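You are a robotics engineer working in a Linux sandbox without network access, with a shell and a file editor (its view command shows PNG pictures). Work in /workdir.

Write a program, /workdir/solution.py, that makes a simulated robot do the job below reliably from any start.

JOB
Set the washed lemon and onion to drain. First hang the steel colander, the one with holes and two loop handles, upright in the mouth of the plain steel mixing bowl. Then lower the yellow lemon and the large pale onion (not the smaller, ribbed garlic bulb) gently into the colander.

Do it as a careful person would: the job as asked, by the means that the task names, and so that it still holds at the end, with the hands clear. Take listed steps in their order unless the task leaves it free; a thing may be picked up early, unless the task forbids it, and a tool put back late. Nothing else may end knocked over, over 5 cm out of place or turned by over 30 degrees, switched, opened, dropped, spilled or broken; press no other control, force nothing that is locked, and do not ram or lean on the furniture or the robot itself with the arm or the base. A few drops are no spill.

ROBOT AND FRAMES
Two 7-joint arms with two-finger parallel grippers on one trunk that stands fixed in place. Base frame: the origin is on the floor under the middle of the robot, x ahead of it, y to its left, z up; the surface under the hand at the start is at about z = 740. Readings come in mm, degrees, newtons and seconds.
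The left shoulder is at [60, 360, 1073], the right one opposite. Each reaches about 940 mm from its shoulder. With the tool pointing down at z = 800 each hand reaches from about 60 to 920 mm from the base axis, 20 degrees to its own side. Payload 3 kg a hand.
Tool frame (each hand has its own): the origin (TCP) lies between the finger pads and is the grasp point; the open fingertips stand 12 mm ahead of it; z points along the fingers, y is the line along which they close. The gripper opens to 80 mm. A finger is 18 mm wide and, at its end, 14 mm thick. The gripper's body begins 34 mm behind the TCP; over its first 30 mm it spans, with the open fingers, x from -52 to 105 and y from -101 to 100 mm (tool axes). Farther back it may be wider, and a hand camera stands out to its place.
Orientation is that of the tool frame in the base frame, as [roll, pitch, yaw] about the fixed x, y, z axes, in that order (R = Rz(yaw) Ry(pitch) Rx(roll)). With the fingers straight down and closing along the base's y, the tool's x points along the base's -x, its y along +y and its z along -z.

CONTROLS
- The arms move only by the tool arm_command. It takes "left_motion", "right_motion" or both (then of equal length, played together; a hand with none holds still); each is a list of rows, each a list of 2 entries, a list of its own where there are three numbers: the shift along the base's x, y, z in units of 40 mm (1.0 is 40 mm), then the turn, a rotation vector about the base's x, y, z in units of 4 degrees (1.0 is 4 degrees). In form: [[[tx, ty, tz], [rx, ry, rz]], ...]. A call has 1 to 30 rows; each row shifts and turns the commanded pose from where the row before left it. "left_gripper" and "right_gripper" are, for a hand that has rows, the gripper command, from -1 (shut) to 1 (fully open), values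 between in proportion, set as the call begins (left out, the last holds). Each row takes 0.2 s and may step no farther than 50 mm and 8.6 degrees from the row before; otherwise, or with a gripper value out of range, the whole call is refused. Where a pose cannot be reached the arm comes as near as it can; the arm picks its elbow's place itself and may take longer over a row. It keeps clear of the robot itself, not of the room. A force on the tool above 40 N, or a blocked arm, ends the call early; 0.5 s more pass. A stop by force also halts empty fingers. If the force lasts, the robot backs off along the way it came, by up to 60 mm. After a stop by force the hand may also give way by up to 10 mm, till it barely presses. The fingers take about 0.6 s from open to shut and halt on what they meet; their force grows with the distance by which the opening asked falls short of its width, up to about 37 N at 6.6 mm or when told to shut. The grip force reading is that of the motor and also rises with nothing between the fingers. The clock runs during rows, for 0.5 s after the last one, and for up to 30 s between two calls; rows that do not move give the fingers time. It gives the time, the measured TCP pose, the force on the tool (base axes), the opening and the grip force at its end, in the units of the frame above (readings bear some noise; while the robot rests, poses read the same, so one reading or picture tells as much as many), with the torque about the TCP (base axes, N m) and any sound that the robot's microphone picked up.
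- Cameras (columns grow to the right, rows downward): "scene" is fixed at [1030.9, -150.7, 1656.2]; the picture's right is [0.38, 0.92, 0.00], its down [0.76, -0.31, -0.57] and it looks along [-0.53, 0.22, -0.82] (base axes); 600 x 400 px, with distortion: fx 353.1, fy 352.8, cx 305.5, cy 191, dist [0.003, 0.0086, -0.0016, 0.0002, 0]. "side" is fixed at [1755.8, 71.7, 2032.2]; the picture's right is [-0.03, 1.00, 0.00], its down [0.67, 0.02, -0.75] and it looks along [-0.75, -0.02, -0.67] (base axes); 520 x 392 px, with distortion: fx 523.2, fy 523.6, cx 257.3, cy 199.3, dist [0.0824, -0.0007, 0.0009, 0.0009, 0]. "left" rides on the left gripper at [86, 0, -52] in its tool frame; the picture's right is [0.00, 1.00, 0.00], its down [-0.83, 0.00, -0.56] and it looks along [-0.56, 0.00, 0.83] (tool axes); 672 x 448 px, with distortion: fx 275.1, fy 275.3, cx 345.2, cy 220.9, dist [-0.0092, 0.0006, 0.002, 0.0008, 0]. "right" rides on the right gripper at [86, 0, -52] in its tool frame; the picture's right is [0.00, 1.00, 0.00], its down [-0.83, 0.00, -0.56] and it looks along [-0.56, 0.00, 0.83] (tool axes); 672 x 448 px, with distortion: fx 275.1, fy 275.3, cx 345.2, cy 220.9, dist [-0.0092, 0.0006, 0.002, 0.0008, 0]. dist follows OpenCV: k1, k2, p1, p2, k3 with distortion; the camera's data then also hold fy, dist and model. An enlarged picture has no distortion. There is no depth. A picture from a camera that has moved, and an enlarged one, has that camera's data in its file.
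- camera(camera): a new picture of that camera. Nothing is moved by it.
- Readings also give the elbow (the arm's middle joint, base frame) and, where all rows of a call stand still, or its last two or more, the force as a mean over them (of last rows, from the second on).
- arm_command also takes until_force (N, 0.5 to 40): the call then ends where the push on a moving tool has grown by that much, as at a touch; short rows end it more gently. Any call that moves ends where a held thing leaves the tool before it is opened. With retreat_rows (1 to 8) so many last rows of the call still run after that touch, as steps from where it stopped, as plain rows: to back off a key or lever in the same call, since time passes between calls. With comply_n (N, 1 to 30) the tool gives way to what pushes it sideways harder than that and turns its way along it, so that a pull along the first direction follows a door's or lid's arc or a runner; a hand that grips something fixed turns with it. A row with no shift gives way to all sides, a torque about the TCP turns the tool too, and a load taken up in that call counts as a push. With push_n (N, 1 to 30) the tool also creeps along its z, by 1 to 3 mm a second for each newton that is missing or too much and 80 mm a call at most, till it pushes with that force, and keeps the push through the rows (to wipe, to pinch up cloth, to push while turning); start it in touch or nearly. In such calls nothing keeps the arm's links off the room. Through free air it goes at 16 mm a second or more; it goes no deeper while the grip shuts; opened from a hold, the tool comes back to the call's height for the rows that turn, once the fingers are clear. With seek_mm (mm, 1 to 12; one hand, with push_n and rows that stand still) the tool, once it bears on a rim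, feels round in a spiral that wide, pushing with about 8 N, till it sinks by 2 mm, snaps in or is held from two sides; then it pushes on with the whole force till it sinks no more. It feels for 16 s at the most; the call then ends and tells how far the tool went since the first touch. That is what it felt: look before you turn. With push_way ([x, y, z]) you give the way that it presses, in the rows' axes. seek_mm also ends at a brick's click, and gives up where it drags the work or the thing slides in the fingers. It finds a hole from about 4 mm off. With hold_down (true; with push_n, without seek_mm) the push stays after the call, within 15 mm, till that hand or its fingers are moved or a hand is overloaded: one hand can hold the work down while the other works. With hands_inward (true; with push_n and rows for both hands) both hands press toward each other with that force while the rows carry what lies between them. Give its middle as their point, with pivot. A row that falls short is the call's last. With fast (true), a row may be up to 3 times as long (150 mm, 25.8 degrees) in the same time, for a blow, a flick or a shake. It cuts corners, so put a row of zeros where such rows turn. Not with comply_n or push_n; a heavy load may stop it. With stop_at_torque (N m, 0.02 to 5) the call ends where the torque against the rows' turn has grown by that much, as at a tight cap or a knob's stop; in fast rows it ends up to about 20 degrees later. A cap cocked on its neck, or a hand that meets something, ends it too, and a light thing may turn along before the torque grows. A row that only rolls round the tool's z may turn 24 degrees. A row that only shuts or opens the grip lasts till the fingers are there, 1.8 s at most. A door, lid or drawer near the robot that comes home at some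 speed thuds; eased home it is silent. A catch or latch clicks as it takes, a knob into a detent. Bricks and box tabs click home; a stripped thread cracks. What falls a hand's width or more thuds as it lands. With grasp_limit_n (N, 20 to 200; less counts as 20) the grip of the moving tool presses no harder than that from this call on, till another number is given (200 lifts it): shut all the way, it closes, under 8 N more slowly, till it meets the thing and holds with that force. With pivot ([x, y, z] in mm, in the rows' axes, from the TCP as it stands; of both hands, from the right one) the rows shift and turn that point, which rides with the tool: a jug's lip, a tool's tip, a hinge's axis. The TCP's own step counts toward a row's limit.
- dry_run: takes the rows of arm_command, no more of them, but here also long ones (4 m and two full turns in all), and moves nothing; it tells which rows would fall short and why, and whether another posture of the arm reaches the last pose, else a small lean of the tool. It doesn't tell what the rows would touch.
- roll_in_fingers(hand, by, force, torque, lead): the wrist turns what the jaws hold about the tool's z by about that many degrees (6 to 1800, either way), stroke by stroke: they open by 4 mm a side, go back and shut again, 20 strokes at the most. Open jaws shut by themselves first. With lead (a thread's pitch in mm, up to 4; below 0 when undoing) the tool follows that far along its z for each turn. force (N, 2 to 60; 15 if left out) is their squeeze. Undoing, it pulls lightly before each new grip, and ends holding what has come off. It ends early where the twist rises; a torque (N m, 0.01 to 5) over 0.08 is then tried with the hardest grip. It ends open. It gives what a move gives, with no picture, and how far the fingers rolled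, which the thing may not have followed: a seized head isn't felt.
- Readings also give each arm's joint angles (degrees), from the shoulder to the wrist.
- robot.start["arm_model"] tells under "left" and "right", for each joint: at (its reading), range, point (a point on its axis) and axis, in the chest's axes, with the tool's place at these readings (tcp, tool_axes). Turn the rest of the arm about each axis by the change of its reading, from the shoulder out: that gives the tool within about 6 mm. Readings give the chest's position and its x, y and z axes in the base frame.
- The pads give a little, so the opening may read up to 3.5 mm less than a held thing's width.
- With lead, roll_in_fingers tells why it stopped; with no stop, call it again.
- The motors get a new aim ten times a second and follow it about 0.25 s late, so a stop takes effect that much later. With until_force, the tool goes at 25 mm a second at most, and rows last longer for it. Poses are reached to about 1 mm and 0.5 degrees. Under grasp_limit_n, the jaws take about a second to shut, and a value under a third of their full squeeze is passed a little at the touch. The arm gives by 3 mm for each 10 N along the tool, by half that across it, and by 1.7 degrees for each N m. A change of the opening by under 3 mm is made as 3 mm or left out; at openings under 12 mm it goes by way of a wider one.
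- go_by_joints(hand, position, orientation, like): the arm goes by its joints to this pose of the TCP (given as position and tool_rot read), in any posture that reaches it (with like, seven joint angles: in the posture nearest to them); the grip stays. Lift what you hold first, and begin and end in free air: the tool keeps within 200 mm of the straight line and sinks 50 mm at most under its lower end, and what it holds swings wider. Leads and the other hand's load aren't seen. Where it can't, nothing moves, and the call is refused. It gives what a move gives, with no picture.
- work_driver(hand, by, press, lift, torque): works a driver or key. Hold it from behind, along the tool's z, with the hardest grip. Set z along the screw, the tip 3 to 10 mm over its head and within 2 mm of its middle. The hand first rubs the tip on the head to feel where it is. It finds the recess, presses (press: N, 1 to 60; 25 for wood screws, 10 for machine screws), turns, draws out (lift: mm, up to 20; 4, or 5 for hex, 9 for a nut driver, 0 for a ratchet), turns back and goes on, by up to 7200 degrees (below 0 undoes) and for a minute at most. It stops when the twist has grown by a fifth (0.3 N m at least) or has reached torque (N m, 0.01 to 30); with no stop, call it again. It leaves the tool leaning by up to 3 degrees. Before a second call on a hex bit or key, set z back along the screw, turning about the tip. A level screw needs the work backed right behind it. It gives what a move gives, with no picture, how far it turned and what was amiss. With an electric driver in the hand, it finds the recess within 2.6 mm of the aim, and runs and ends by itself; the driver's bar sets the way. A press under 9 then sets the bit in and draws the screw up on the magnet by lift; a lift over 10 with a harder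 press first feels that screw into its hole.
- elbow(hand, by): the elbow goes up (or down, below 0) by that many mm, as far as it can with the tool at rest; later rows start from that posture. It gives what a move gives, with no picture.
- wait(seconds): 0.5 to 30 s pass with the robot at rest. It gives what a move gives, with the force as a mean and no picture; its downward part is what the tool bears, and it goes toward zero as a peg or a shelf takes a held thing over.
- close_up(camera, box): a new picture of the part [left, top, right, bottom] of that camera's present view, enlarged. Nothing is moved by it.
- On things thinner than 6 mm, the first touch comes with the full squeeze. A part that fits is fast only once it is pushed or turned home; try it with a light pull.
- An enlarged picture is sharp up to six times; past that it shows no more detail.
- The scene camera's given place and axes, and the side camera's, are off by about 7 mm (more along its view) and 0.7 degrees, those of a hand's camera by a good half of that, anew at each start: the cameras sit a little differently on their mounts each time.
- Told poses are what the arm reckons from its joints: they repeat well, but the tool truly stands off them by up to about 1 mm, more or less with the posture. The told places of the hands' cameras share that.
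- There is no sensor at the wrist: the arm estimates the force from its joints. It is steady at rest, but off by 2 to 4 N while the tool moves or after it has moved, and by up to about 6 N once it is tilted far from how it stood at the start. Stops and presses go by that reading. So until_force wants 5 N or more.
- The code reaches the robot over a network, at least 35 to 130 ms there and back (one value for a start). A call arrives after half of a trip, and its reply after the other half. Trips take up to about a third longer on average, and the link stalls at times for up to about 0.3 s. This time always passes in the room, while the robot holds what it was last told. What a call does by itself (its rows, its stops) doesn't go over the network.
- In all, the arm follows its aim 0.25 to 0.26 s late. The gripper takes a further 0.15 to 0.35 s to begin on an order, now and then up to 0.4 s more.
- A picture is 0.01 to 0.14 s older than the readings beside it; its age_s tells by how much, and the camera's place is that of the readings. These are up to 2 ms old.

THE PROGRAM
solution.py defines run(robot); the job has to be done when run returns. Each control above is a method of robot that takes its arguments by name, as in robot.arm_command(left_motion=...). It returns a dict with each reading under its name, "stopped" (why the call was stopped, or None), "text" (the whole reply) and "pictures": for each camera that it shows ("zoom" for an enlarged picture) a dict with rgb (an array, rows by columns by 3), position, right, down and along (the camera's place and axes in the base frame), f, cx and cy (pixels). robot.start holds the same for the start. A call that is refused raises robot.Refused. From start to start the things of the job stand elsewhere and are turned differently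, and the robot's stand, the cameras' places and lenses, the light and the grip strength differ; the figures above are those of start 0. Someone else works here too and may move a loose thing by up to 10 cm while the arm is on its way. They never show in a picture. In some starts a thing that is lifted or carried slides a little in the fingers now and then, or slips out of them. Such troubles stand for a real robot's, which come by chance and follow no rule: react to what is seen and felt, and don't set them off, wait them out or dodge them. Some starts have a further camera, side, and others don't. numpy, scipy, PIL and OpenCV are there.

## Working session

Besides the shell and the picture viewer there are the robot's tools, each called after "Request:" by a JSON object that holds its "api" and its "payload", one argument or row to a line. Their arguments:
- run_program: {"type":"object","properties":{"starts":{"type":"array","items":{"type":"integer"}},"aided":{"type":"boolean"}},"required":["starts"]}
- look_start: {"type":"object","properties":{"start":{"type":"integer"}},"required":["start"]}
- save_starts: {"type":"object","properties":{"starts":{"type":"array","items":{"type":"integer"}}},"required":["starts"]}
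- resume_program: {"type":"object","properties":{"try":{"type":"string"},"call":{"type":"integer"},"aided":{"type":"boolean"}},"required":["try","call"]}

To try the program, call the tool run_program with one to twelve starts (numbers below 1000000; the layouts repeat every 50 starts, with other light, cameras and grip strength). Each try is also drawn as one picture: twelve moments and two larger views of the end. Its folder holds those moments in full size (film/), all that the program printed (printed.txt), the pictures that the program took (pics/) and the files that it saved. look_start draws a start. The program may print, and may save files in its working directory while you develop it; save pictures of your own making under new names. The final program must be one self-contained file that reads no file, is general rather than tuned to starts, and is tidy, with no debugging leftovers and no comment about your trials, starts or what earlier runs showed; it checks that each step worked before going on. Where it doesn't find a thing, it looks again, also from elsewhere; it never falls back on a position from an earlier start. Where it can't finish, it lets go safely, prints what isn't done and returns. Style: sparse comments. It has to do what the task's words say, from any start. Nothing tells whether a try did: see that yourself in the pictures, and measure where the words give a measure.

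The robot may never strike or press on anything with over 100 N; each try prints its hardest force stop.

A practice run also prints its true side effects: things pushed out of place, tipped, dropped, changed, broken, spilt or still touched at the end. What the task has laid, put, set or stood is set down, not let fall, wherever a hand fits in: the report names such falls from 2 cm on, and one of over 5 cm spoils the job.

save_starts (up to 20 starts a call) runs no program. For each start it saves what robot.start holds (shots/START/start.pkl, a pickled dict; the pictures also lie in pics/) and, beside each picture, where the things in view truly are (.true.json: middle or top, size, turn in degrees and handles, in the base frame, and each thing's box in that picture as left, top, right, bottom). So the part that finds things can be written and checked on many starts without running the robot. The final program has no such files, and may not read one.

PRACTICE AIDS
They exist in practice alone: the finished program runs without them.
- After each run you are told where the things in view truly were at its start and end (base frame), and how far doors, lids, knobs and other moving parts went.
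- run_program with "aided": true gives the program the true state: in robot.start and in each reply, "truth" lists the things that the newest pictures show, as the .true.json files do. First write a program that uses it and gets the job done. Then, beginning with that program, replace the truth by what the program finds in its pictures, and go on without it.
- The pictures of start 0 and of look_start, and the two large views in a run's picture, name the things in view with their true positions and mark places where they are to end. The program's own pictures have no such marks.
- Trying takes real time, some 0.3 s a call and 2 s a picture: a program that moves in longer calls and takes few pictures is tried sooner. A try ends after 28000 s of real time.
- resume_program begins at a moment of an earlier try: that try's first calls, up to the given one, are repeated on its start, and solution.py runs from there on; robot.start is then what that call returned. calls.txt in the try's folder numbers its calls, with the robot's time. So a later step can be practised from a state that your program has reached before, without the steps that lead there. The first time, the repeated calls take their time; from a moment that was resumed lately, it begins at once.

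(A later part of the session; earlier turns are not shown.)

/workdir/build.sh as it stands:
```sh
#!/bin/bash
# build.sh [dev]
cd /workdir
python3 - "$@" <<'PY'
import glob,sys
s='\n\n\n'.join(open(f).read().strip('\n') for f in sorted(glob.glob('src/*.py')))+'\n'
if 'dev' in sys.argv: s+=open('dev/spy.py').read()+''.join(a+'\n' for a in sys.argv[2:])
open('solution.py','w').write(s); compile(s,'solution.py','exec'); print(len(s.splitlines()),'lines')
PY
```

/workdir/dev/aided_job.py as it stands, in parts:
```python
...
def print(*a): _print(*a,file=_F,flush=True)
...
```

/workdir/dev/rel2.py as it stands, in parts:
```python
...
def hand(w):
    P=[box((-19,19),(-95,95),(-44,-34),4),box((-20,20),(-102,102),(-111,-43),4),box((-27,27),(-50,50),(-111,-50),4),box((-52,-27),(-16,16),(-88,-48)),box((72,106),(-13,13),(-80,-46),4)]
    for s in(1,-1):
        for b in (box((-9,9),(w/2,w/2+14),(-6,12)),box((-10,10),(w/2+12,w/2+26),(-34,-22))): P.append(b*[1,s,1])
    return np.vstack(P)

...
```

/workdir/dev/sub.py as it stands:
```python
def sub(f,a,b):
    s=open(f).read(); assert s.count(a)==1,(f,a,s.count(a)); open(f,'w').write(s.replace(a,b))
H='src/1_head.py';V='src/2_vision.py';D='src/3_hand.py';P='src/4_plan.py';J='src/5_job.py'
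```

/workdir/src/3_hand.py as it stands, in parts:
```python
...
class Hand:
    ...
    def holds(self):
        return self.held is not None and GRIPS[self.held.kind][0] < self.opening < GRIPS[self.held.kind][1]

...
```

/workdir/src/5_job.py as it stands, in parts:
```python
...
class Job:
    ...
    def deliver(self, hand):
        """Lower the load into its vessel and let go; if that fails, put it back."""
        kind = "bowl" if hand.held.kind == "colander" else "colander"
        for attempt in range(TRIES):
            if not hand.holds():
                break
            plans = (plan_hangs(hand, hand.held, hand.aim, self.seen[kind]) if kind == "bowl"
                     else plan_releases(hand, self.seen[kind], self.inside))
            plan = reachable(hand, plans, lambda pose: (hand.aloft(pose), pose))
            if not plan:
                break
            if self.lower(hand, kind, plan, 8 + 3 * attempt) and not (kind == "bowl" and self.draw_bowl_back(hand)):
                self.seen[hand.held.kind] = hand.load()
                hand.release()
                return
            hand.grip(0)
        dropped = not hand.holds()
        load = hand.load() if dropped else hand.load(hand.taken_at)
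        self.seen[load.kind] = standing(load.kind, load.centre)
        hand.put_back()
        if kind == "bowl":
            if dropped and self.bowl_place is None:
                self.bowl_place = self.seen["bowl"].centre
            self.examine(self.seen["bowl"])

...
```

Request:
{"api": "run_program", "payload": {
  "starts": [50,52,53,56,57,59,60,61],
  "aided": true
}}

```text
start 50: the program ran to its end; ended at 327 s after 185 calls; force stops 0; side effects: none; picture: runs/024_start50/film.png
truly, at the start (base frame, mm): colander middle [470.0, 200.0, 796.0], turned 90.0 degrees; mixing bowl top [417.0, -159.0, 744.0], turned 7.0 degrees; lemon middle [727.0, -210.0, 768.0], turned 179.0 degrees; onion middle [832.0, -179.0, 779.0], turned -157.0 degrees; plain pizza base middle [740.0, 120.0, 750.0], turned 80.0 degrees; pizza pan middle [740.0, 120.0, 747.0], turned 0.0 degrees; piece of mozzarella middle [720.0, 359.0, 754.0], turned 71.0 degrees; basil leaf middle [704.0, 391.0, 752.0], turned 140.0 degrees; steel mixing bowl middle [417.0, -159.0, 795.0], turned 7.0 degrees; piece of mozzarella middle [673.0, 409.0, 754.0], turned 114.0 degrees; piece of mozzarella middle [788.0, 379.0, 754.0], turned 54.0 degrees; basil leaf middle [764.0, 405.0, 752.0], turned 50.0 degrees; piece of mozzarella middle [734.0, 427.0, 754.0], turned 160.0 degrees; lid middle [1040.0, 100.0, 1021.0], turned -80.0 degrees; tomato middle [632.0, -424.0, 788.0]; margherita pizza middle [740.0, 425.0, 750.0], turned 40.0 degrees
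truly, at the end (base frame, mm): colander middle [417.0, -159.0, 808.0], turned 89.0 degrees; mixing bowl top [417.0, -159.0, 744.0], turned 8.0 degrees; lemon middle [390.0, -145.0, 798.0], turned -155.0 degrees; onion middle [427.0, -188.0, 813.0], turned -114.0 degrees; tomato middle [632.0, -424.0, 788.0]; steel mixing bowl middle [417.0, -159.0, 795.0], turned 8.0 degrees; tomato middle [638.0, -520.0, 788.0]
The colander hangs in the bowl, with the lemon and the onion in it.

start 52: the program ran to its end; ended at 220 s after 131 calls; force stops 0; side effects: onion was dropped, not set down; lemon was dropped, not set down; lemon was let fall 7 cm into its place; onion was let fall 11 cm into its place; picture: runs/024_start52/film.png
truly, at the start (base frame, mm): colander middle [470.0, 200.0, 796.0], turned 90.0 degrees; mixing bowl top [457.0, -225.0, 744.0], turned -174.0 degrees; lemon middle [771.0, -250.0, 768.0], turned -171.0 degrees; onion middle [644.0, -218.0, 779.0], turned 63.0 degrees; steel mixing bowl middle [457.0, -225.0, 795.0], turned -174.0 degrees; tomato middle [632.0, -424.0, 788.0]; mushroom middle [737.0, -434.0, 782.0], turned 37.0 degrees; tomato middle [638.0, -520.0, 788.0]
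truly, at the end (base frame, mm): colander middle [457.0, -225.0, 808.0], turned 93.0 degrees; mixing bowl top [457.0, -225.0, 744.0], turned -174.0 degrees; lemon middle [426.0, -209.0, 801.0], turned -112.0 degrees; onion middle [487.0, -224.0, 810.0], turned 111.0 degrees; steel mixing bowl middle [457.0, -225.0, 795.0], turned -174.0 degrees; tomato middle [632.0, -424.0, 788.0]; tomato middle [638.0, -520.0, 788.0]
The colander hangs in the bowl, with the lemon and the onion in it.

start 53: the program ran to its end; ended at 308 s after 183 calls; force stops 0; side effects: none; picture: runs/024_start53/film.png
truly, at the start (base frame, mm): colander middle [419.0, 234.0, 796.0], turned -95.0 degrees; mixing bowl top [455.0, -106.0, 744.0], turned -84.0 degrees; lemon middle [658.0, -108.0, 768.0], turned -92.0 degrees; onion middle [761.0, -212.0, 779.0], turned 98.0 degrees; steel mixing bowl middle [455.0, -106.0, 795.0], turned -84.0 degrees; piece of mozzarella middle [673.0, 409.0, 754.0], turned 114.0 degrees; piece of mozzarella middle [720.0, 359.0, 754.0], turned 71.0 degrees; basil leaf middle [704.0, 391.0, 752.0], turned 140.0 degrees; tomato middle [632.0, -424.0, 788.0]; piece of mozzarella middle [734.0, 427.0, 754.0], turned 160.0 degrees; piece of mozzarella middle [694.0, 475.0, 754.0], turned 167.0 degrees; wooden spoon middle [740.0, -326.0, 747.0], turned 0.0 degrees; margherita pizza middle [740.0, 425.0, 750.0], turned 40.0 degrees; basil leaf middle [764.0, 405.0, 752.0], turned 50.0 degrees; pizza pan middle [740.0, 425.0, 747.0], turned 0.0 degrees; mushroom middle [737.0, -434.0, 782.0], turned 37.0 degrees
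truly, at the end (base frame, mm): colander middle [455.0, -106.0, 808.0], turned -90.0 degrees; mixing bowl top [455.0, -106.0, 744.0], turned -84.0 degrees; lemon middle [418.0, -108.0, 797.0], turned -84.0 degrees; onion middle [478.0, -85.0, 812.0], turned 163.0 degrees; tomato middle [632.0, -424.0, 788.0]; tomato middle [638.0, -520.0, 788.0]
truly, parts that move: dial turns from 0 (shut) to 355 (open) degrees: 0 at the start, 0 to 0 on the way, 0 at the end
The colander hangs in the bowl, with the lemon and the onion in it.

start 56: the program ran to its end; ended at 266 s after 160 calls; force stops 0; side effects: onion was dropped, not set down; onion was let fall 12 cm into its place; picture: runs/024_start56/film.png
truly, at the start (base frame, mm): colander middle [509.0, 163.0, 796.0], turned 84.0 degrees; mixing bowl top [590.0, -120.0, 744.0], turned 0.0 degrees; lemon middle [797.0, -143.0, 768.0], turned -136.0 degrees; onion middle [632.0, -333.0, 779.0], turned 174.0 degrees; steel mixing bowl middle [590.0, -120.0, 795.0], turned 0.0 degrees; tomato middle [732.0, -424.0, 788.0]
truly, at the end (base frame, mm): colander middle [590.0, -120.0, 808.0], turned 79.0 degrees; mixing bowl top [590.0, -120.0, 744.0], turned 0.0 degrees; lemon middle [604.0, -143.0, 800.0], turned -109.0 degrees; onion middle [561.0, -104.0, 814.0], turned 123.0 degrees
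The colander hangs in the bowl, with the lemon and the onion in it.

start 57: the program ran to its end; ended at 261 s after 153 calls; force stops 0; side effects: lemon was dropped, not set down; lemon was let fall 14 cm into its place; picture: runs/024_start57/film.png
truly, at the start (base frame, mm): colander middle [470.0, 200.0, 796.0], turned 90.0 degrees; mixing bowl top [462.0, -171.0, 744.0], turned 180.0 degrees; lemon middle [763.0, -116.0, 768.0], turned -104.0 degrees; onion middle [674.0, -142.0, 779.0], turned -179.0 degrees; steel mixing bowl middle [462.0, -171.0, 795.0], turned 180.0 degrees; tomato middle [632.0, -424.0, 788.0]
truly, at the end (base frame, mm): colander middle [460.0, -172.0, 808.0], turned 91.0 degrees; mixing bowl top [460.0, -172.0, 744.0], turned 180.0 degrees; lemon middle [422.0, -178.0, 800.0], turned -73.0 degrees; onion middle [479.0, -146.0, 814.0], turned -27.0 degrees; tomato middle [632.0, -424.0, 788.0]; steel mixing bowl middle [460.0, -172.0, 795.0], turned 180.0 degrees; tomato middle [638.0, -520.0, 788.0]
truly, parts that move: dial turns from 0 (shut) to 355 (open) degrees: 0 at the start, 0 to 0 on the way, 0 at the end
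The colander hangs in the bowl, with the lemon and the onion in it.

start 59: the program ran to its end; ended at 256 s after 151 calls; force stops 0; side effects: lemon was dropped, not set down; lemon was let fall 12 cm into its place; picture: runs/024_start59/film.png
truly, at the start (base frame, mm): colander middle [520.0, 250.0, 796.0], turned 90.0 degrees; mixing bowl top [493.0, -88.0, 744.0], turned -16.0 degrees; lemon middle [873.0, -84.0, 768.0], turned -30.0 degrees; onion middle [723.0, -152.0, 779.0], turned -82.0 degrees; steel mixing bowl middle [493.0, -88.0, 795.0], turned -16.0 degrees; tomato middle [682.0, -374.0, 788.0]; tomato middle [688.0, -470.0, 788.0]; mushroom middle [787.0, -384.0, 782.0], turned 37.0 degrees; wooden spoon middle [790.0, -276.0, 747.0], turned 0.0 degrees
truly, at the end (base frame, mm): colander middle [492.0, -88.0, 808.0], turned 90.0 degrees; lemon middle [468.0, -102.0, 798.0], turned -111.0 degrees; onion middle [523.0, -97.0, 814.0], turned -46.0 degrees
truly, parts that move: dial turns from 0 (shut) to 355 (open) degrees: 0 at the start, 0 to 0 on the way, 0 at the end
The colander hangs in the bowl, with the lemon and the onion in it.

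start 60: the program ran to its end; ended at 275 s after 158 calls; force stops 0; side effects: lemon was dropped, not set down; lemon was let fall 14 cm into its place; picture: runs/024_start60/film.png
truly, at the start (base frame, mm): colander middle [520.0, 150.0, 796.0], turned 90.0 degrees; mixing bowl top [478.0, -134.0, 744.0], turned 6.0 degrees; lemon middle [658.0, -162.0, 768.0], turned 72.0 degrees; onion middle [581.0, -351.0, 779.0], turned 150.0 degrees; steel mixing bowl middle [478.0, -134.0, 795.0], turned 6.0 degrees; piece of mozzarella middle [723.0, 359.0, 754.0], turned 114.0 degrees; piece of mozzarella middle [770.0, 309.0, 754.0], turned 71.0 degrees; basil leaf middle [754.0, 341.0, 752.0], turned 140.0 degrees; piece of mozzarella middle [784.0, 377.0, 754.0], turned 160.0 degrees; piece of mozzarella middle [744.0, 425.0, 754.0], turned 167.0 degrees; margherita pizza middle [790.0, 375.0, 750.0], turned 40.0 degrees
truly, at the end (base frame, mm): colander middle [478.0, -134.0, 808.0], turned 88.0 degrees; mixing bowl top [478.0, -134.0, 744.0], turned 6.0 degrees; lemon middle [444.0, -120.0, 795.0], turned 67.0 degrees; onion middle [510.0, -131.0, 812.0], turned -78.0 degrees
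truly, parts that move: dial turns from 0 (shut) to 355 (open) degrees: 0 at the start, 0 to 0 on the way, 0 at the end
The colander hangs in the bowl, with the lemon and the onion in it.

start 61: the program ran to its end; ended at 354 s after 210 calls; force stops 0; side effects: none; picture: runs/024_start61/film.png
truly, at the start (base frame, mm): colander middle [412.0, 134.0, 796.0], turned 80.0 degrees; mixing bowl top [469.0, -155.0, 744.0], turned -91.0 degrees; lemon middle [759.0, -143.0, 768.0], turned 94.0 degrees; onion middle [805.0, -293.0, 779.0], turned 102.0 degrees; steel mixing bowl middle [469.0, -155.0, 795.0], turned -91.0 degrees; tomato middle [632.0, -474.0, 788.0]; piece of mozzarella middle [673.0, 359.0, 754.0], turned 114.0 degrees; piece of mozzarella middle [720.0, 309.0, 754.0], turned 71.0 degrees; basil leaf middle [704.0, 341.0, 752.0], turned 140.0 degrees; wooden spoon middle [740.0, -376.0, 747.0], turned 0.0 degrees; piece of mozzarella middle [734.0, 377.0, 754.0], turned 160.0 degrees; mushroom middle [737.0, -484.0, 782.0], turned 37.0 degrees; piece of mozzarella middle [694.0, 425.0, 754.0], turned 167.0 degrees; margherita pizza middle [740.0, 375.0, 750.0], turned 40.0 degrees; basil leaf middle [764.0, 355.0, 752.0], turned 50.0 degrees; plain pizza base middle [740.0, 70.0, 750.0], turned 80.0 degrees
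truly, at the end (base frame, mm): colander middle [469.0, -155.0, 808.0], turned 90.0 degrees; lemon middle [437.0, -165.0, 797.0], turned 82.0 degrees; onion middle [492.0, -151.0, 814.0], turned 94.0 degrees; tomato middle [632.0, -474.0, 788.0]; steel mixing bowl middle [469.0, -155.0, 795.0], turned -91.0 degrees; tomato middle [638.0, -570.0, 788.0]
truly, parts that move: dial turns from 0 (shut) to 355 (open) degrees: 0 at the start, 0 to 0 on the way, 0 at the end
The colander hangs in the bowl, with the lemon and the onion in it.
```

```bash
cd /workdir && for d in runs/024_*; do echo "== $d"; sed -n '/take True/,$p' $d/dev.txt | grep -E "EMUL|take F|left the|DRAWN|check|PUT|SLID|DRIFT|in_place F|None|SOUND|Error" | cut -c1-175; done
```

```text
== runs/024_start50
  95.5 check ['lemon', 'onion'] col[417.0, -159.0, 808.0]t5 bow[417.0, -159.0, 795.0]t0 lem[727.0, -210.0, 768.0]t0 oni[832.0, -179.0, 779.0]t0
 128.7   EMULATED SLIP lemon [669.6, -197.2, 940.4] 0.0
 130.3 PUT BACK False
 141.5 check ['lemon', 'onion'] col[417.0, -159.0, 808.0]t5 bow[417.0, -159.0, 795.0]t0 lem[723.0, -211.0, 768.0]t0 oni[832.0, -179.0, 779.0]t0
 202.9 check ['onion'] col[417.0, -159.0, 808.0]t5 bow[417.0, -159.0, 795.0]t0 lem[390.0, -145.0, 798.0]t30 oni[832.0, -179.0, 779.0]t0
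 239.6   EMULATED SLIP onion [494.5, -174.4, 941.1] 0.4
 241.2 PUT BACK False
 253.1 check ['onion'] col[417.0, -159.0, 808.0]t5 bow[417.0, -159.0, 795.0]t0 lem[390.0, -145.0, 798.0]t30 oni[558.0, -198.0, 779.0]t5
 323.2 check [] col[417.0, -159.0, 808.0]t5 bow[417.0, -159.0, 795.0]t0 lem[390.0, -145.0, 798.0]t30 oni[427.0, -188.0, 813.0]t55
== runs/024_start52
 111.0 check ['lemon', 'onion'] col[458.0, -225.0, 809.0]t6 bow[457.0, -225.0, 795.0]t0 lem[771.0, -250.0, 768.0]t0 oni[644.0, -218.0, 779.0]t0
 149.2   EMULATED SLIP lemon [433.4, -205.4, 868.0] 0.0
 150.8 PUT BACK False
 161.5 check ['onion'] col[456.0, -225.0, 808.0]t4 bow[457.0, -225.0, 795.0]t0 lem[428.0, -206.0, 798.0]t11 oni[644.0, -218.0, 779.0]t0
 202.9   EMULATED SLIP onion [484.3, -234.4, 900.6] 0.0
 204.4 PUT BACK False
 216.6 check [] col[457.0, -225.0, 808.0]t0 bow[457.0, -225.0, 795.0]t0 lem[426.0, -209.0, 801.0]t25 oni[487.0, -224.0, 810.0]t10
== runs/024_start53
  91.6 check ['lemon', 'onion'] col[455.0, -106.0, 808.0]t5 bow[455.0, -106.0, 795.0]t0 lem[658.0, -108.0, 768.0]t0 oni[761.0, -212.0, 779.0]t0
 123.3   EMULATED SLIP lemon [658.1, -111.1, 820.4] 0.0
 123.3 PUT BACK False
 134.3 check ['lemon', 'onion'] col[455.0, -106.0, 808.0]t5 bow[455.0, -106.0, 795.0]t0 lem[657.0, -109.0, 768.0]t0 oni[761.0, -212.0, 779.0]t0
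 194.9 check ['onion'] col[455.0, -106.0, 808.0]t5 bow[455.0, -106.0, 795.0]t0 lem[418.0, -108.0, 797.0]t4 oni[761.0, -212.0, 779.0]t0
 228.1   EMULATED SLIP onion [761.0, -209.4, 914.4] 0.0
 229.7 PUT BACK False
 240.2 check ['onion'] col[455.0, -106.0, 808.0]t5 bow[455.0, -106.0, 795.0]t0 lem[418.0, -108.0, 797.0]t4 oni[762.0, -218.0, 779.0]t7
 304.4 check [] col[455.0, -106.0, 808.0]t5 bow[455.0, -106.0, 795.0]t0 lem[418.0, -108.0, 797.0]t4 oni[478.0, -85.0, 812.0]t5
== runs/024_start56
 114.3 check ['lemon', 'onion'] col[590.0, -120.0, 808.0]t5 bow[590.0, -120.0, 795.0]t0 lem[797.0, -143.0, 768.0]t0 oni[632.0, -333.0, 779.0]t0
 141.8   EMULATED SLIP lemon [796.8, -145.0, 826.8] 0.0
 141.8 PUT BACK False
 153.1 check ['lemon', 'onion'] col[590.0, -120.0, 808.0]t5 bow[590.0, -120.0, 795.0]t0 lem[797.0, -143.0, 768.0]t0 oni[632.0, -333.0, 779.0]t0
 211.9 check ['onion'] col[590.0, -120.0, 808.0]t5 bow[590.0, -120.0, 795.0]t0 lem[618.0, -144.0, 799.0]t8 oni[632.0, -333.0, 779.0]t0
 248.8   EMULATED SLIP onion [575.6, -96.7, 941.2] 0.0
 250.4 PUT BACK False
 261.5 check [] col[590.0, -120.0, 808.0]t3 bow[590.0, -120.0, 795.0]t0 lem[604.0, -143.0, 800.0]t34 oni[561.0, -104.0, 814.0]t22
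== runs/024_start57
  92.6 check ['lemon', 'onion'] col[462.0, -171.0, 808.0]t5 bow[462.0, -171.0, 795.0]t0 lem[763.0, -116.0, 768.0]t0 oni[674.0, -142.0, 779.0]t0
 128.6   EMULATED SLIP lemon [501.5, -162.5, 939.5] 0.0
 130.1 PUT BACK False
 139.6 check ['onion'] col[461.0, -172.0, 808.0]t2 bow[462.0, -171.0, 795.0]t0 lem[432.0, -177.0, 799.0]t26 oni[674.0, -142.0, 779.0]t0
 173.8   EMULATED SLIP onion [544.1, -166.1, 940.3] 0.1
 175.3 PUT BACK False
 186.8 check ['onion'] col[460.0, -172.0, 808.0]t3 bow[460.0, -172.0, 795.0]t0 lem[423.0, -179.0, 800.0]t13 oni[631.0, -165.0, 779.0]t7
 256.8 check [] col[460.0, -172.0, 808.0]t2 bow[460.0, -172.0, 795.0]t0 lem[422.0, -178.0, 800.0]t13 oni[479.0, -146.0, 814.0]t14
== runs/024_start59
  93.1 check ['lemon', 'onion'] col[492.0, -88.0, 808.0]t4 bow[493.0, -88.0, 795.0]t0 lem[873.0, -84.0, 768.0]t0 oni[723.0, -152.0, 779.0]t0
 134.6   EMULATED SLIP lemon [462.6, -103.7, 905.9] 0.0
 136.2 PUT BACK False
 146.8 check ['onion'] col[492.0, -88.0, 808.0]t5 bow[493.0, -88.0, 795.0]t0 lem[468.0, -103.0, 798.0]t36 oni[723.0, -152.0, 779.0]t0
 175.4   EMULATED SLIP onion [722.9, -153.7, 828.6] 0.0
 175.4 PUT BACK False
 190.0 check ['onion'] col[492.0, -88.0, 808.0]t5 bow[493.0, -88.0, 795.0]t0 lem[468.0, -103.0, 798.0]t36 oni[721.0, -148.0, 779.0]t7
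 251.9 check [] col[492.0, -88.0, 808.0]t4 bow[493.0, -88.0, 795.0]t0 lem[468.0, -102.0, 798.0]t36 oni[523.0, -97.0, 814.0]t46
== runs/024_start60
 105.6 check ['lemon', 'onion'] col[478.0, -134.0, 808.0]t5 bow[478.0, -134.0, 795.0]t0 lem[658.0, -162.0, 768.0]t0 oni[581.0, -351.0, 779.0]t0
 141.7   EMULATED SLIP lemon [453.7, -134.6, 940.1] 0.0
 143.3 PUT BACK False
 153.6 check ['onion'] col[478.0, -134.0, 808.0]t2 bow[478.0, -134.0, 795.0]t0 lem[445.0, -120.0, 795.0]t132 oni[581.0, -351.0, 779.0]t0
 189.1   EMULATED SLIP onion [553.8, -277.4, 941.5] 0.0
 190.7 PUT BACK False
 202.3 check ['onion'] col[478.0, -134.0, 808.0]t2 bow[478.0, -134.0, 795.0]t0 lem[445.0, -120.0, 795.0]t132 oni[573.0, -319.0, 779.0]t0
 270.9 check [] col[478.0, -134.0, 808.0]t2 bow[478.0, -134.0, 795.0]t0 lem[444.0, -120.0, 795.0]t132 oni[510.0, -131.0, 812.0]t10
== runs/024_start61
  65.2   STOP 40 right [510.6, 108.9, 995.8] 0.0 stopped in row 7 (right hand): the held thing left the tool; the commanded pose is now the measured one
  66.8 PUT BACK False
  86.2 check ['colander', 'lemon', 'onion'] col[554.0, 112.0, 796.0]t0 bow[469.0, -155.0, 795.0]t0 lem[759.0, -143.0, 768.0]t0 oni[805.0, -293.0, 779.0]t0
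 138.2 check ['lemon', 'onion'] col[469.0, -155.0, 808.0]t5 bow[469.0, -155.0, 795.0]t0 lem[759.0, -143.0, 768.0]t0 oni[805.0, -293.0, 779.0]t0
 170.8   EMULATED SLIP lemon [759.5, -138.6, 828.2] 0.9
 170.8 PUT BACK False
 182.3 check ['lemon', 'onion'] col[469.0, -155.0, 808.0]t5 bow[469.0, -155.0, 795.0]t0 lem[759.0, -144.0, 768.0]t0 oni[805.0, -293.0, 779.0]t0
 244.8 check ['onion'] col[469.0, -155.0, 808.0]t5 bow[469.0, -155.0, 795.0]t0 lem[437.0, -165.0, 797.0]t21 oni[805.0, -293.0, 779.0]t0
 276.9   EMULATED SLIP onion [803.9, -291.9, 832.6] 0.0
 276.9 PUT BACK False
 288.4 check ['onion'] col[469.0, -155.0, 808.0]t5 bow[469.0, -155.0, 795.0]t0 lem[437.0, -165.0, 797.0]t21 oni[802.0, -290.0, 779.0]t5
 350.3 check [] col[469.0, -155.0, 808.0]t5 bow[469.0, -155.0, 795.0]t0 lem[437.0, -165.0, 797.0]t21 oni[492.0, -151.0, 814.0]t61
```

```bash
cd /workdir && python3 - <<'E'
import sys,re; sys.path.insert(0,'dev')
from sub import *
sub(J,'''        dropped = not hand.holds()
''','''        dropped = not hand.holds()
        if dropped:
            print(f"The {hand.held.kind} slipped out of the fingers.")
''')
E
./build.sh dev
cat > dev/ev.sh <<'E'
#!/bin/bash
for d in runs/$1_*; do echo "== $d $(grep -E ' END ' $d/dev.txt | cut -c1-175)"; grep -E "DRY|SLID|DRIFT|PUT BACK|SOUND|-> None|-> False|take False|left the tool|calib False|Error|DRAWN|in_place False" $d/dev.txt | cut -c1-${2:-140} | head -${3:-10}; done
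E
```

```text
1206 lines
```

Request:
{"api": "run_program", "payload": {
  "starts": [62,63,64,65,66,67,68,69,70,71,72,73],
  "aided": true
}}

```text
start 62: the program ran to its end; ended at 268 s after 141 calls; force stops 0; side effects: none; picture: runs/025_start62/film.png
truly, at the start (base frame, mm): colander middle [419.0, 186.0, 796.0], turned 89.0 degrees; mixing bowl top [426.0, -183.0, 744.0], turned 19.0 degrees; lemon middle [733.0, -105.0, 768.0], turned 148.0 degrees; onion middle [724.0, -222.0, 779.0], turned 61.0 degrees; tomato middle [632.0, -424.0, 788.0]; steel mixing bowl middle [426.0, -183.0, 795.0], turned 19.0 degrees; mushroom middle [737.0, -434.0, 782.0], turned 37.0 degrees; piece of mozzarella middle [720.0, 359.0, 754.0], turned 71.0 degrees; piece of mozzarella middle [673.0, 409.0, 754.0], turned 114.0 degrees; wooden spoon middle [740.0, -326.0, 747.0], turned 0.0 degrees; basil leaf middle [704.0, 391.0, 752.0], turned 140.0 degrees; plain pizza base middle [740.0, 120.0, 750.0], turned 80.0 degrees; pizza pan middle [740.0, 120.0, 747.0], turned 0.0 degrees; tomato middle [638.0, -520.0, 788.0]; cherry tomato middle [750.0, -470.0, 776.0], turned 30.0 degrees; piece of mozzarella middle [734.0, 427.0, 754.0], turned 160.0 degrees
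truly, at the end (base frame, mm): colander middle [426.0, -183.0, 808.0], turned 90.0 degrees; mixing bowl top [426.0, -183.0, 744.0], turned 19.0 degrees; lemon middle [391.0, -194.0, 797.0], turned 103.0 degrees; onion middle [452.0, -174.0, 814.0], turned 144.0 degrees; steel mixing bowl middle [426.0, -183.0, 795.0], turned 19.0 degrees; tomato middle [632.0, -424.0, 788.0]; tomato middle [638.0, -520.0, 788.0]
truly, parts that move: dial turns from 0 (shut) to 355 (open) degrees: 0 at the start, 0 to 0 on the way, 0 at the end
The colander hangs in the bowl, with the lemon and the onion in it.

start 63: the program ran to its end; ended at 286 s after 175 calls; force stops 0; side effects: none; picture: runs/025_start63/film.png
truly, at the start (base frame, mm): colander middle [520.0, 250.0, 796.0], turned 90.0 degrees; mixing bowl top [481.0, -215.0, 744.0], turned -77.0 degrees; lemon middle [556.0, 6.0, 768.0], turned 103.0 degrees; onion middle [816.0, -188.0, 779.0], turned 50.0 degrees; steel mixing bowl middle [481.0, -215.0, 795.0], turned -77.0 degrees; piece of mozzarella middle [723.0, 459.0, 754.0], turned 114.0 degrees; tomato middle [682.0, -374.0, 788.0]; piece of mozzarella middle [770.0, 409.0, 754.0], turned 71.0 degrees; basil leaf middle [754.0, 441.0, 752.0], turned 140.0 degrees; piece of mozzarella middle [784.0, 477.0, 754.0], turned 160.0 degrees; piece of mozzarella middle [744.0, 525.0, 754.0], turned 167.0 degrees; plain pizza base middle [790.0, 170.0, 750.0], turned 80.0 degrees; margherita pizza middle [790.0, 475.0, 750.0], turned 40.0 degrees; basil leaf middle [814.0, 455.0, 752.0], turned 50.0 degrees
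truly, at the end (base frame, mm): colander middle [481.0, -215.0, 808.0], turned 120.0 degrees; lemon middle [458.0, -233.0, 798.0], turned 177.0 degrees; onion middle [481.0, -184.0, 813.0], turned 45.0 degrees; steel mixing bowl middle [481.0, -215.0, 795.0], turned -77.0 degrees
The colander hangs in the bowl, with the lemon and the onion in it.

start 64: the program ran to its end; ended at 227 s after 126 calls; force stops 0; side effects: none; picture: runs/025_start64/film.png
truly, at the start (base frame, mm): colander middle [429.0, 237.0, 796.0], turned -88.0 degrees; mixing bowl top [430.0, -196.0, 744.0], turned -104.0 degrees; lemon middle [681.0, -145.0, 768.0], turned -137.0 degrees; onion middle [828.0, -189.0, 779.0], turned -73.0 degrees; steel mixing bowl middle [430.0, -196.0, 795.0], turned -104.0 degrees; tomato middle [632.0, -424.0, 788.0]; piece of mozzarella middle [720.0, 359.0, 754.0], turned 71.0 degrees; basil leaf middle [704.0, 391.0, 752.0], turned 140.0 degrees; piece of mozzarella middle [673.0, 409.0, 754.0], turned 114.0 degrees; plain pizza base middle [740.0, 120.0, 750.0], turned 80.0 degrees; pizza pan middle [740.0, 120.0, 747.0], turned 0.0 degrees; piece of mozzarella middle [788.0, 379.0, 754.0], turned 54.0 degrees; wooden spoon middle [740.0, -326.0, 747.0], turned 0.0 degrees; lid middle [1040.0, 100.0, 1021.0], turned -80.0 degrees; basil leaf middle [764.0, 405.0, 752.0], turned 50.0 degrees; piece of mozzarella middle [734.0, 427.0, 754.0], turned 160.0 degrees
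truly, at the end (base frame, mm): colander middle [429.0, -196.0, 808.0], turned -90.0 degrees; mixing bowl top [429.0, -196.0, 744.0], turned -104.0 degrees; lemon middle [396.0, -179.0, 798.0], turned -132.0 degrees; onion middle [461.0, -189.0, 816.0], turned 23.0 degrees; steel mixing bowl middle [429.0, -196.0, 795.0], turned -104.0 degrees; tomato middle [632.0, -424.0, 788.0]; tomato middle [638.0, -520.0, 788.0]
The colander hangs in the bowl, with the lemon and the onion in it.

start 65: the program ran to its end; ended at 241 s after 136 calls; force stops 0; side effects: none; picture: runs/025_start65/film.png
truly, at the start (base frame, mm): colander middle [468.0, 313.0, 796.0], turned 176.0 degrees; mixing bowl top [540.0, -120.0, 744.0], turned 0.0 degrees; lemon middle [755.0, -78.0, 768.0], turned 166.0 degrees; onion middle [864.0, -216.0, 779.0], turned -22.0 degrees; steel mixing bowl middle [540.0, -120.0, 795.0], turned 0.0 degrees; tomato middle [682.0, -424.0, 788.0]; wooden spoon middle [790.0, -326.0, 747.0], turned 0.0 degrees; mushroom middle [787.0, -434.0, 782.0], turned 37.0 degrees; tomato middle [688.0, -520.0, 788.0]; cherry tomato middle [800.0, -470.0, 776.0], turned 30.0 degrees; wooden board middle [790.0, -475.0, 751.0], turned 0.0 degrees
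truly, at the end (base frame, mm): colander middle [540.0, -120.0, 808.0], turned 169.0 degrees; lemon middle [517.0, -143.0, 798.0], turned 152.0 degrees; onion middle [556.0, -94.0, 815.0], turned 116.0 degrees
truly, parts that move: dial turns from 0 (shut) to 355 (open) degrees: 0 at the start, 0 to 0 on the way, 0 at the end
The colander hangs in the bowl, with the lemon and the onion in it.

start 66: the program ran to its end; ended at 228 s after 128 calls; force stops 0; side effects: none; picture: runs/025_start66/film.png
truly, at the start (base frame, mm): colander middle [411.0, 259.0, 796.0], turned 77.0 degrees; mixing bowl top [402.0, -308.0, 744.0], turned -86.0 degrees; lemon middle [813.0, -192.0, 768.0], turned 102.0 degrees; onion middle [640.0, -144.0, 779.0], turned 39.0 degrees; steel mixing bowl middle [402.0, -308.0, 795.0], turned -86.0 degrees; piece of mozzarella middle [673.0, 409.0, 754.0], turned 114.0 degrees; piece of mozzarella middle [720.0, 359.0, 754.0], turned 71.0 degrees; basil leaf middle [704.0, 391.0, 752.0], turned 140.0 degrees; piece of mozzarella middle [694.0, 475.0, 754.0], turned 167.0 degrees; piece of mozzarella middle [734.0, 427.0, 754.0], turned 160.0 degrees; margherita pizza middle [740.0, 425.0, 750.0], turned 40.0 degrees; tomato middle [632.0, -424.0, 788.0]; basil leaf middle [764.0, 405.0, 752.0], turned 50.0 degrees; pizza pan middle [740.0, 425.0, 747.0], turned 0.0 degrees; piece of mozzarella middle [788.0, 379.0, 754.0], turned 54.0 degrees; basil leaf middle [766.0, 455.0, 752.0], turned 130.0 degrees
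truly, at the end (base frame, mm): colander middle [402.0, -308.0, 808.0], turned 73.0 degrees; mixing bowl top [402.0, -308.0, 744.0], turned -86.0 degrees; lemon middle [369.0, -301.0, 796.0], turned 60.0 degrees; onion middle [429.0, -322.0, 816.0], turned -35.0 degrees; steel mixing bowl middle [402.0, -308.0, 795.0], turned -86.0 degrees; tomato middle [632.0, -424.0, 788.0]; tomato middle [638.0, -520.0, 788.0]
truly, parts that move: dial turns from 0 (shut) to 355 (open) degrees: 0 at the start, 0 to 0 on the way, 0 at the end
The colander hangs in the bowl, with the lemon and the onion in it.

start 67: the program ran to its end; ended at 229 s after 127 calls; force stops 0; side effects: none; picture: runs/025_start67/film.png
truly, at the start (base frame, mm): colander middle [520.0, 200.0, 796.0], turned 90.0 degrees; mixing bowl top [468.0, -180.0, 744.0], turned 109.0 degrees; lemon middle [736.0, -108.0, 768.0], turned -85.0 degrees; onion middle [860.0, -131.0, 779.0], turned 53.0 degrees; steel mixing bowl middle [468.0, -180.0, 795.0], turned 109.0 degrees; piece of mozzarella middle [723.0, 409.0, 754.0], turned 114.0 degrees; piece of mozzarella middle [770.0, 359.0, 754.0], turned 71.0 degrees; basil leaf middle [754.0, 391.0, 752.0], turned 140.0 degrees; piece of mozzarella middle [784.0, 427.0, 754.0], turned 160.0 degrees; piece of mozzarella middle [744.0, 475.0, 754.0], turned 167.0 degrees; margherita pizza middle [790.0, 425.0, 750.0], turned 40.0 degrees; basil leaf middle [814.0, 405.0, 752.0], turned 50.0 degrees; pizza pan middle [790.0, 425.0, 747.0], turned 0.0 degrees; piece of mozzarella middle [838.0, 379.0, 754.0], turned 54.0 degrees
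truly, at the end (base frame, mm): colander middle [467.0, -180.0, 808.0], turned 101.0 degrees; mixing bowl top [468.0, -180.0, 744.0], turned 109.0 degrees; lemon middle [441.0, -162.0, 798.0], turned -146.0 degrees; onion middle [495.0, -200.0, 816.0], turned -18.0 degrees; steel mixing bowl middle [468.0, -180.0, 795.0], turned 109.0 degrees
truly, parts that move: dial turns from 0 (shut) to 355 (open) degrees: 0 at the start, 0 to 0 on the way, 0 at the end
The colander hangs in the bowl, with the lemon and the onion in it.

start 68: the program ran to its end; ended at 231 s after 128 calls; force stops 0; side effects: none; picture: runs/025_start68/film.png
truly, at the start (base frame, mm): colander middle [402.0, 191.0, 796.0], turned 90.0 degrees; mixing bowl top [490.0, -120.0, 744.0], turned 0.0 degrees; lemon middle [783.0, -120.0, 768.0], turned 122.0 degrees; onion middle [678.0, -235.0, 779.0], turned -37.0 degrees; tomato middle [632.0, -424.0, 788.0]; steel mixing bowl middle [490.0, -120.0, 795.0], turned 0.0 degrees; mushroom middle [737.0, -434.0, 782.0], turned 37.0 degrees; wooden spoon middle [740.0, -326.0, 747.0], turned 0.0 degrees; tomato middle [638.0, -520.0, 788.0]; cherry tomato middle [750.0, -470.0, 776.0], turned 30.0 degrees; wooden board middle [740.0, -475.0, 751.0], turned 0.0 degrees; mushroom middle [738.0, -550.0, 781.0], turned 38.0 degrees; garlic bulb middle [841.0, -465.0, 788.0], turned 24.0 degrees; piece of mozzarella middle [673.0, 409.0, 754.0], turned 114.0 degrees; piece of mozzarella middle [720.0, 359.0, 754.0], turned 71.0 degrees; plain pizza base middle [740.0, 120.0, 750.0], turned 80.0 degrees
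truly, at the end (base frame, mm): colander middle [490.0, -120.0, 808.0], turned 91.0 degrees; mixing bowl top [490.0, -120.0, 744.0], turned 0.0 degrees; lemon middle [455.0, -122.0, 797.0], turned 76.0 degrees; onion middle [524.0, -117.0, 817.0], turned 50.0 degrees; tomato middle [632.0, -424.0, 788.0]; tomato middle [638.0, -520.0, 788.0]
truly, parts that move: dial turns from 0 (shut) to 355 (open) degrees: 0 at the start, 0 to 0 on the way, 0 at the end
The colander hangs in the bowl, with the lemon and the onion in it.

start 69: the program ran to its end; ended at 225 s after 127 calls; force stops 0; side effects: none; picture: runs/025_start69/film.png
truly, at the start (base frame, mm): colander middle [420.0, 200.0, 796.0], turned 90.0 degrees; mixing bowl top [370.0, -195.0, 744.0], turned 158.0 degrees; lemon middle [781.0, -93.0, 768.0], turned -89.0 degrees; onion middle [707.0, -225.0, 779.0], turned 92.0 degrees; steel mixing bowl middle [370.0, -195.0, 795.0], turned 158.0 degrees; tomato middle [582.0, -424.0, 788.0]; piece of mozzarella middle [623.0, 409.0, 754.0], turned 114.0 degrees; piece of mozzarella middle [670.0, 359.0, 754.0], turned 71.0 degrees; basil leaf middle [654.0, 391.0, 752.0], turned 140.0 degrees
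truly, at the end (base frame, mm): colander middle [369.0, -195.0, 808.0], turned 90.0 degrees; mixing bowl top [370.0, -195.0, 744.0], turned 158.0 degrees; lemon middle [331.0, -197.0, 800.0], turned -111.0 degrees; onion middle [397.0, -183.0, 814.0], turned 167.0 degrees; tomato middle [582.0, -424.0, 788.0]; steel mixing bowl middle [370.0, -195.0, 795.0], turned 158.0 degrees; tomato middle [588.0, -520.0, 788.0]; piece of mozzarella middle [623.0, 409.0, 754.0], turned 114.0 degrees
truly, parts that move: dial turns from 0 (shut) to 355 (open) degrees: 0 at the start, 0 to 0 on the way, 0 at the end
The colander hangs in the bowl, with the lemon and the onion in it.

start 70: the program ran to its end; ended at 231 s after 128 calls; force stops 0; side effects: none; picture: runs/025_start70/film.png
truly, at the start (base frame, mm): colander middle [423.0, 165.0, 796.0], turned 87.0 degrees; mixing bowl top [471.0, -219.0, 744.0], turned 90.0 degrees; lemon middle [732.0, -127.0, 768.0], turned -82.0 degrees; onion middle [841.0, -228.0, 779.0], turned -89.0 degrees; steel mixing bowl middle [471.0, -219.0, 795.0], turned 90.0 degrees; tomato middle [632.0, -424.0, 788.0]; plain pizza base middle [740.0, 120.0, 750.0], turned 80.0 degrees; pizza pan middle [740.0, 120.0, 747.0], turned 0.0 degrees; piece of mozzarella middle [720.0, 359.0, 754.0], turned 71.0 degrees; basil leaf middle [704.0, 391.0, 752.0], turned 140.0 degrees; piece of mozzarella middle [673.0, 409.0, 754.0], turned 114.0 degrees; lid middle [1040.0, 100.0, 1021.0], turned -80.0 degrees; piece of mozzarella middle [788.0, 379.0, 754.0], turned 54.0 degrees; mushroom middle [737.0, -434.0, 782.0], turned 37.0 degrees; basil leaf middle [764.0, 405.0, 752.0], turned 50.0 degrees; piece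 of mozzarella middle [734.0, 427.0, 754.0], turned 160.0 degrees
truly, at the end (base frame, mm): colander middle [471.0, -219.0, 808.0], turned 81.0 degrees; mixing bowl top [471.0, -219.0, 744.0], turned 90.0 degrees; lemon middle [433.0, -222.0, 799.0], turned -108.0 degrees; onion middle [494.0, -197.0, 814.0], turned -42.0 degrees; steel mixing bowl middle [471.0, -219.0, 795.0], turned 90.0 degrees; tomato middle [632.0, -424.0, 788.0]; tomato middle [638.0, -520.0, 788.0]
The colander hangs in the bowl, with the lemon and the onion in it.

start 71: the program ran to its end; ended at 237 s after 138 calls; force stops 0; side effects: none; picture: runs/025_start71/film.png
truly, at the start (base frame, mm): colander middle [485.0, 407.0, 796.0], turned 84.0 degrees; mixing bowl top [467.0, -165.0, 744.0], turned -72.0 degrees; lemon middle [725.0, -54.0, 768.0], turned 8.0 degrees; onion middle [881.0, -68.0, 779.0], turned -15.0 degrees; steel mixing bowl middle [467.0, -165.0, 795.0], turned -72.0 degrees
truly, at the end (base frame, mm): colander middle [466.0, -165.0, 808.0], turned 90.0 degrees; mixing bowl top [467.0, -165.0, 744.0], turned -72.0 degrees; lemon middle [434.0, -155.0, 797.0], turned 24.0 degrees; onion middle [489.0, -180.0, 814.0], turned 39.0 degrees; steel mixing bowl middle [467.0, -165.0, 795.0], turned -72.0 degrees
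truly, parts that move: dial turns from 0 (shut) to 355 (open) degrees: 0 at the start, 0 to 0 on the way, 0 at the end
The colander hangs in the bowl, with the lemon and the onion in it.

start 72: the program ran to its end; ended at 228 s after 128 calls; force stops 0; side effects: none; picture: runs/025_start72/film.png
truly, at the start (base frame, mm): colander middle [469.0, 233.0, 796.0], turned -4.0 degrees; mixing bowl top [471.0, -139.0, 744.0], turned -110.0 degrees; lemon middle [861.0, -89.0, 768.0], turned 75.0 degrees; onion middle [840.0, -200.0, 779.0], turned -25.0 degrees; steel mixing bowl middle [471.0, -139.0, 795.0], turned -110.0 degrees; piece of mozzarella middle [723.0, 409.0, 754.0], turned 114.0 degrees
truly, at the end (base frame, mm): colander middle [471.0, -139.0, 808.0], turned -10.0 degrees; mixing bowl top [471.0, -139.0, 744.0], turned -110.0 degrees; lemon middle [432.0, -138.0, 800.0], turned 76.0 degrees; onion middle [497.0, -161.0, 812.0], turned 130.0 degrees
truly, parts that move: dial turns from 0 (shut) to 355 (open) degrees: 0 at the start, 0 to 0 on the way, 0 at the end
The colander hangs in the bowl, with the lemon and the onion in it.

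start 73: the program ran to its end; ended at 232 s after 128 calls; force stops 0; side effects: none; picture: runs/025_start73/film.png
truly, at the start (base frame, mm): colander middle [409.0, 273.0, 796.0], turned 100.0 degrees; mixing bowl top [401.0, -111.0, 744.0], turned -91.0 degrees; lemon middle [654.0, -66.0, 768.0], turned -117.0 degrees; onion middle [805.0, -156.0, 779.0], turned -113.0 degrees; steel mixing bowl middle [401.0, -111.0, 795.0], turned -91.0 degrees; tomato middle [632.0, -374.0, 788.0]
truly, at the end (base frame, mm): colander middle [400.0, -111.0, 808.0], turned 99.0 degrees; mixing bowl top [401.0, -111.0, 744.0], turned -91.0 degrees; lemon middle [361.0, -123.0, 800.0], turned -104.0 degrees; onion middle [417.0, -83.0, 814.0], turned -36.0 degrees; tomato middle [632.0, -374.0, 788.0]; tomato middle [638.0, -470.0, 788.0]
truly, parts that move: dial turns from 0 (shut) to 355 (open) degrees: 0 at the start, 0 to 0 on the way, 0 at the end
The colander hangs in the bowl, with the lemon and the onion in it.
```

```bash
cd /workdir && dev/ev.sh 025; python3 dev/t_gap.py 'runs/025*/log.pkl' | cut -c1-200
```

```text
== runs/025_start62  267.7 END 141 calls 46 pics col[426.0, -183.0, 808.0]t4 bow[426.0, -183.0, 795.0]t0 lem[391.0, -194.0, 797.0]t22 oni[452.0, -174.0, 814.0]t28
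  58.4   -> None
== runs/025_start63  285.7 END 175 calls 57 pics col[481.0, -215.0, 808.0]t4 bow[481.0, -215.0, 795.0]t0 lem[458.0, -233.0, 798.0]t35 oni[481.0, -184.0, 813.0]t43
  50.5   -> None
 159.9   DRIFT [ 15.6 -17.8   0. ] was colander [ 476.9 -216.1  863. ] s1.00 tilt5.0 yaw120 | err [-4.1 -1.1 -0.3] yaw-0 T4
 159.9   -> False
 165.2 in_place False 0.2s
 166.5   DRIFT [-16.4  16.4  -0. ] was colander [ 492.4 -233.9  863. ] s1.00 tilt5.0 yaw120 | err [ 11.4 -18.9  -0.3] yaw-0 T4
 166.5   -> False
 175.8   DRIFT [ 15.8 -16.3   0. ] was colander [ 476.  -217.6  863. ] s1.00 tilt5.0 yaw120 | err [-5.  -2.6 -0.3] yaw-0 T4
 175.8   -> False
 182.8 in_place False 0.1s
 183.9   DRIFT [-15.3  17.2  -0. ] was colander [ 491.8 -233.8  863. ] s1.00 tilt5.0 yaw120 | err [ 10.8 -18.8  -0.3] yaw-0 T4
== runs/025_start64  227.3 END 126 calls 41 pics col[429.0, -196.0, 808.0]t4 bow[429.0, -196.0, 795.0]t0 lem[396.0, -179.0, 798.0]t9 oni[461.0, -189.0, 816.0]t38
== runs/025_start65  240.6 END 136 calls 46 pics col[540.0, -120.0, 808.0]t5 bow[540.0, -120.0, 795.0]t0 lem[517.0, -143.0, 798.0]t23 oni[556.0, -94.0, 815.0]t32
 137.3   SLID lemon [ 513.1 -137.   834.7] s1.00 tilt23.3 yaw143 | err [-0.9 -3.  -4.3] yaw-10 T25
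 137.3   -> False
== runs/025_start66  228.0 END 128 calls 41 pics col[402.0, -308.0, 808.0]t5 bow[402.0, -308.0, 795.0]t0 lem[369.0, -301.0, 796.0]t20 oni[429.0, -322.0, 816.0]t30
== runs/025_start67  229.1 END 127 calls 41 pics col[467.0, -180.0, 808.0]t3 bow[468.0, -180.0, 795.0]t0 lem[441.0, -162.0, 798.0]t26 oni[495.0, -200.0, 816.0]t26
== runs/025_start68  230.8 END 128 calls 41 pics col[490.0, -120.0, 808.0]t4 bow[490.0, -120.0, 795.0]t0 lem[455.0, -122.0, 797.0]t21 oni[524.0, -117.0, 817.0]t31
== runs/025_start69  224.6 END 127 calls 41 pics col[369.0, -195.0, 808.0]t4 bow[370.0, -195.0, 795.0]t0 lem[331.0, -197.0, 800.0]t11 oni[397.0, -183.0, 814.0]t28
== runs/025_start70  231.0 END 128 calls 41 pics col[471.0, -219.0, 808.0]t5 bow[471.0, -219.0, 795.0]t0 lem[433.0, -222.0, 799.0]t10 oni[494.0, -197.0, 814.0]t14
== runs/025_start71  236.9 END 138 calls 45 pics col[466.0, -165.0, 808.0]t5 bow[467.0, -165.0, 795.0]t0 lem[434.0, -155.0, 797.0]t24 oni[489.0, -180.0, 814.0]t61
  48.7   -> None
== runs/025_start72  227.9 END 128 calls 41 pics col[471.0, -139.0, 808.0]t4 bow[471.0, -139.0, 795.0]t0 lem[432.0, -138.0, 800.0]t34 oni[497.0, -161.0, 812.0]t30
== runs/025_start73  231.6 END 128 calls 41 pics col[400.0, -111.0, 808.0]t4 bow[401.0, -111.0, 795.0]t0 lem[361.0, -123.0, 800.0]t19 oni[417.0, -83.0, 814.0]t24
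025_start62 lemon fingers-wall [ 5.1 12.1 15.  13.2 27.9 39.2] body [ 2.   4.  33.1 41.9  6.4] lemon  fall 10.0
025_start62 onion fingers-wall [27.2 34.5 35.7  6.4 10.3 10.9] body [ 4.5  3.4 34.1 50.7 14.5] lemon 7.2 fall 12.0
025_start63 lemon fingers-wall [11.8 26.4 37.6  4.2 11.4 14.5] body [ 1.3  3.4 32.1 40.4  7.3] lemon  fall 10.0
025_start63 onion fingers-wall [26.9 32.4 33.   4.8  7.4  6.9] body [ 0.6  3.3 28.1 27.8 12.6] lemon 7.6 fall 15.0
025_start64 lemon fingers-wall [ 5.5 12.4 15.3 12.7 27.6 38.9] body [ 2.8  3.9 32.2 39.6  2.9] lemon  fall 9.0
025_start64 onion fingers-wall [20.4 33.6 35.8  6.7 11.8 13.1] body [ 2.1  4.  35.1 43.  17.7] lemon 18.3 fall 1.0
025_start65 lemon fingers-wall [11.9 26.7 38.   4.9 11.9 14.7] body [ 2.5  3.8 30.5 36.9  2.5] lemon  fall 8.0
025_start65 onion fingers-wall [25.3 35.1 36.6  5.3  9.3  9.8] body [ 2.9  4.4 30.8 49.5  6.5] lemon 0.5 fall 0.0
025_start66 lemon fingers-wall [ 5.5 12.9 16.  12.  26.7 37.8] body [ 2.6  2.3 33.7 41.8  5.9] lemon  fall 11.0
025_start66 onion fingers-wall [28.9 34.2 34.1  7.2  9.4  8.5] body [ 0.1  2.6 25.2 23.6 12.7] lemon 14.7 fall 12.0
025_start67 lemon fingers-wall [ 5.9 13.1 16.2 11.3 26.2 37.5] body [ 1.9  2.4 33.4 40.7  1.8] lemon  fall 8.0
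025_start67 onion fingers-wall [28.4 34.  34.   5.3  7.6  6.9] body [ 2.8  2.1 24.9 22.  14.3] lemon 2.9 fall 9.0
025_start68 lemon fingers-wall [ 4.1 11.3 14.3 12.  26.9 38.1] body [ 2.7  3.8 33.1 42.1  3.6] lemon  fall 7.0
025_start68 onion fingers-wall [24.6 32.8 34.4  4.2  8.5  9.1] body [ 0.5  3.  29.5 51.2  8.1] lemon 8.9 fall 6.0
025_start69 lemon fingers-wall [ 5.2 12.3 15.3 12.4 27.1 38.3] body [ 2.4  3.6 32.  39.6  4.3] lemon  fall 5.0
025_start69 onion fingers-wall [31.4 37.6 37.7  8.2 10.8 10.2] body [ 1.4  4.7 27.4 53.   3.2] lemon 5.2 fall 11.0
025_start70 lemon fingers-wall [ 4.2 11.5 14.7 11.3 26.1 37.2] body [ 2.6  3.1 32.8 41.1  3.9] lemon  fall 6.0
025_start70 onion fingers-wall [15.3 30.4 35.5  3.8  9.3 11.3] body [ 5.3  4.  34.7 42.1 10.4] lemon 7.4 fall 5.0
025_start71 lemon fingers-wall [ 3.6 10.9 14.1 12.3 26.9 38. ] body [ 1.   4.3 31.8 41.2  8.8] lemon  fall 11.0
025_start71 onion fingers-wall [24.5 32.4 34.   8.3 13.9 15.8] body [ 3.2  2.  36.6 43.  35.2] lemon 4.6 fall 8.0
025_start72 lemon fingers-wall [ 4.4 11.6 14.6 12.  26.8 38.1] body [ 1.1  4.3 31.4 39.5  4.1] lemon  fall 6.0
025_start72 onion fingers-wall [ 7.6 12.8 13.9 18.9 34.  37. ] body [ 2.9  2.3 33.3 38.5 20.8] lemon 9.7 fall 2.0
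025_start73 lemon fingers-wall [ 5.9 13.  16.  14.1 28.7 39.6] body [ 3.6  3.3 33.7 42.3  9.3] lemon  fall 5.0
025_start73 onion fingers-wall [23.1 34.1 36.   4.7  9.2 10.2] body [ 3.3  4.3 33.6 47.9 11.7] lemon 21.4 fall 6.0
```

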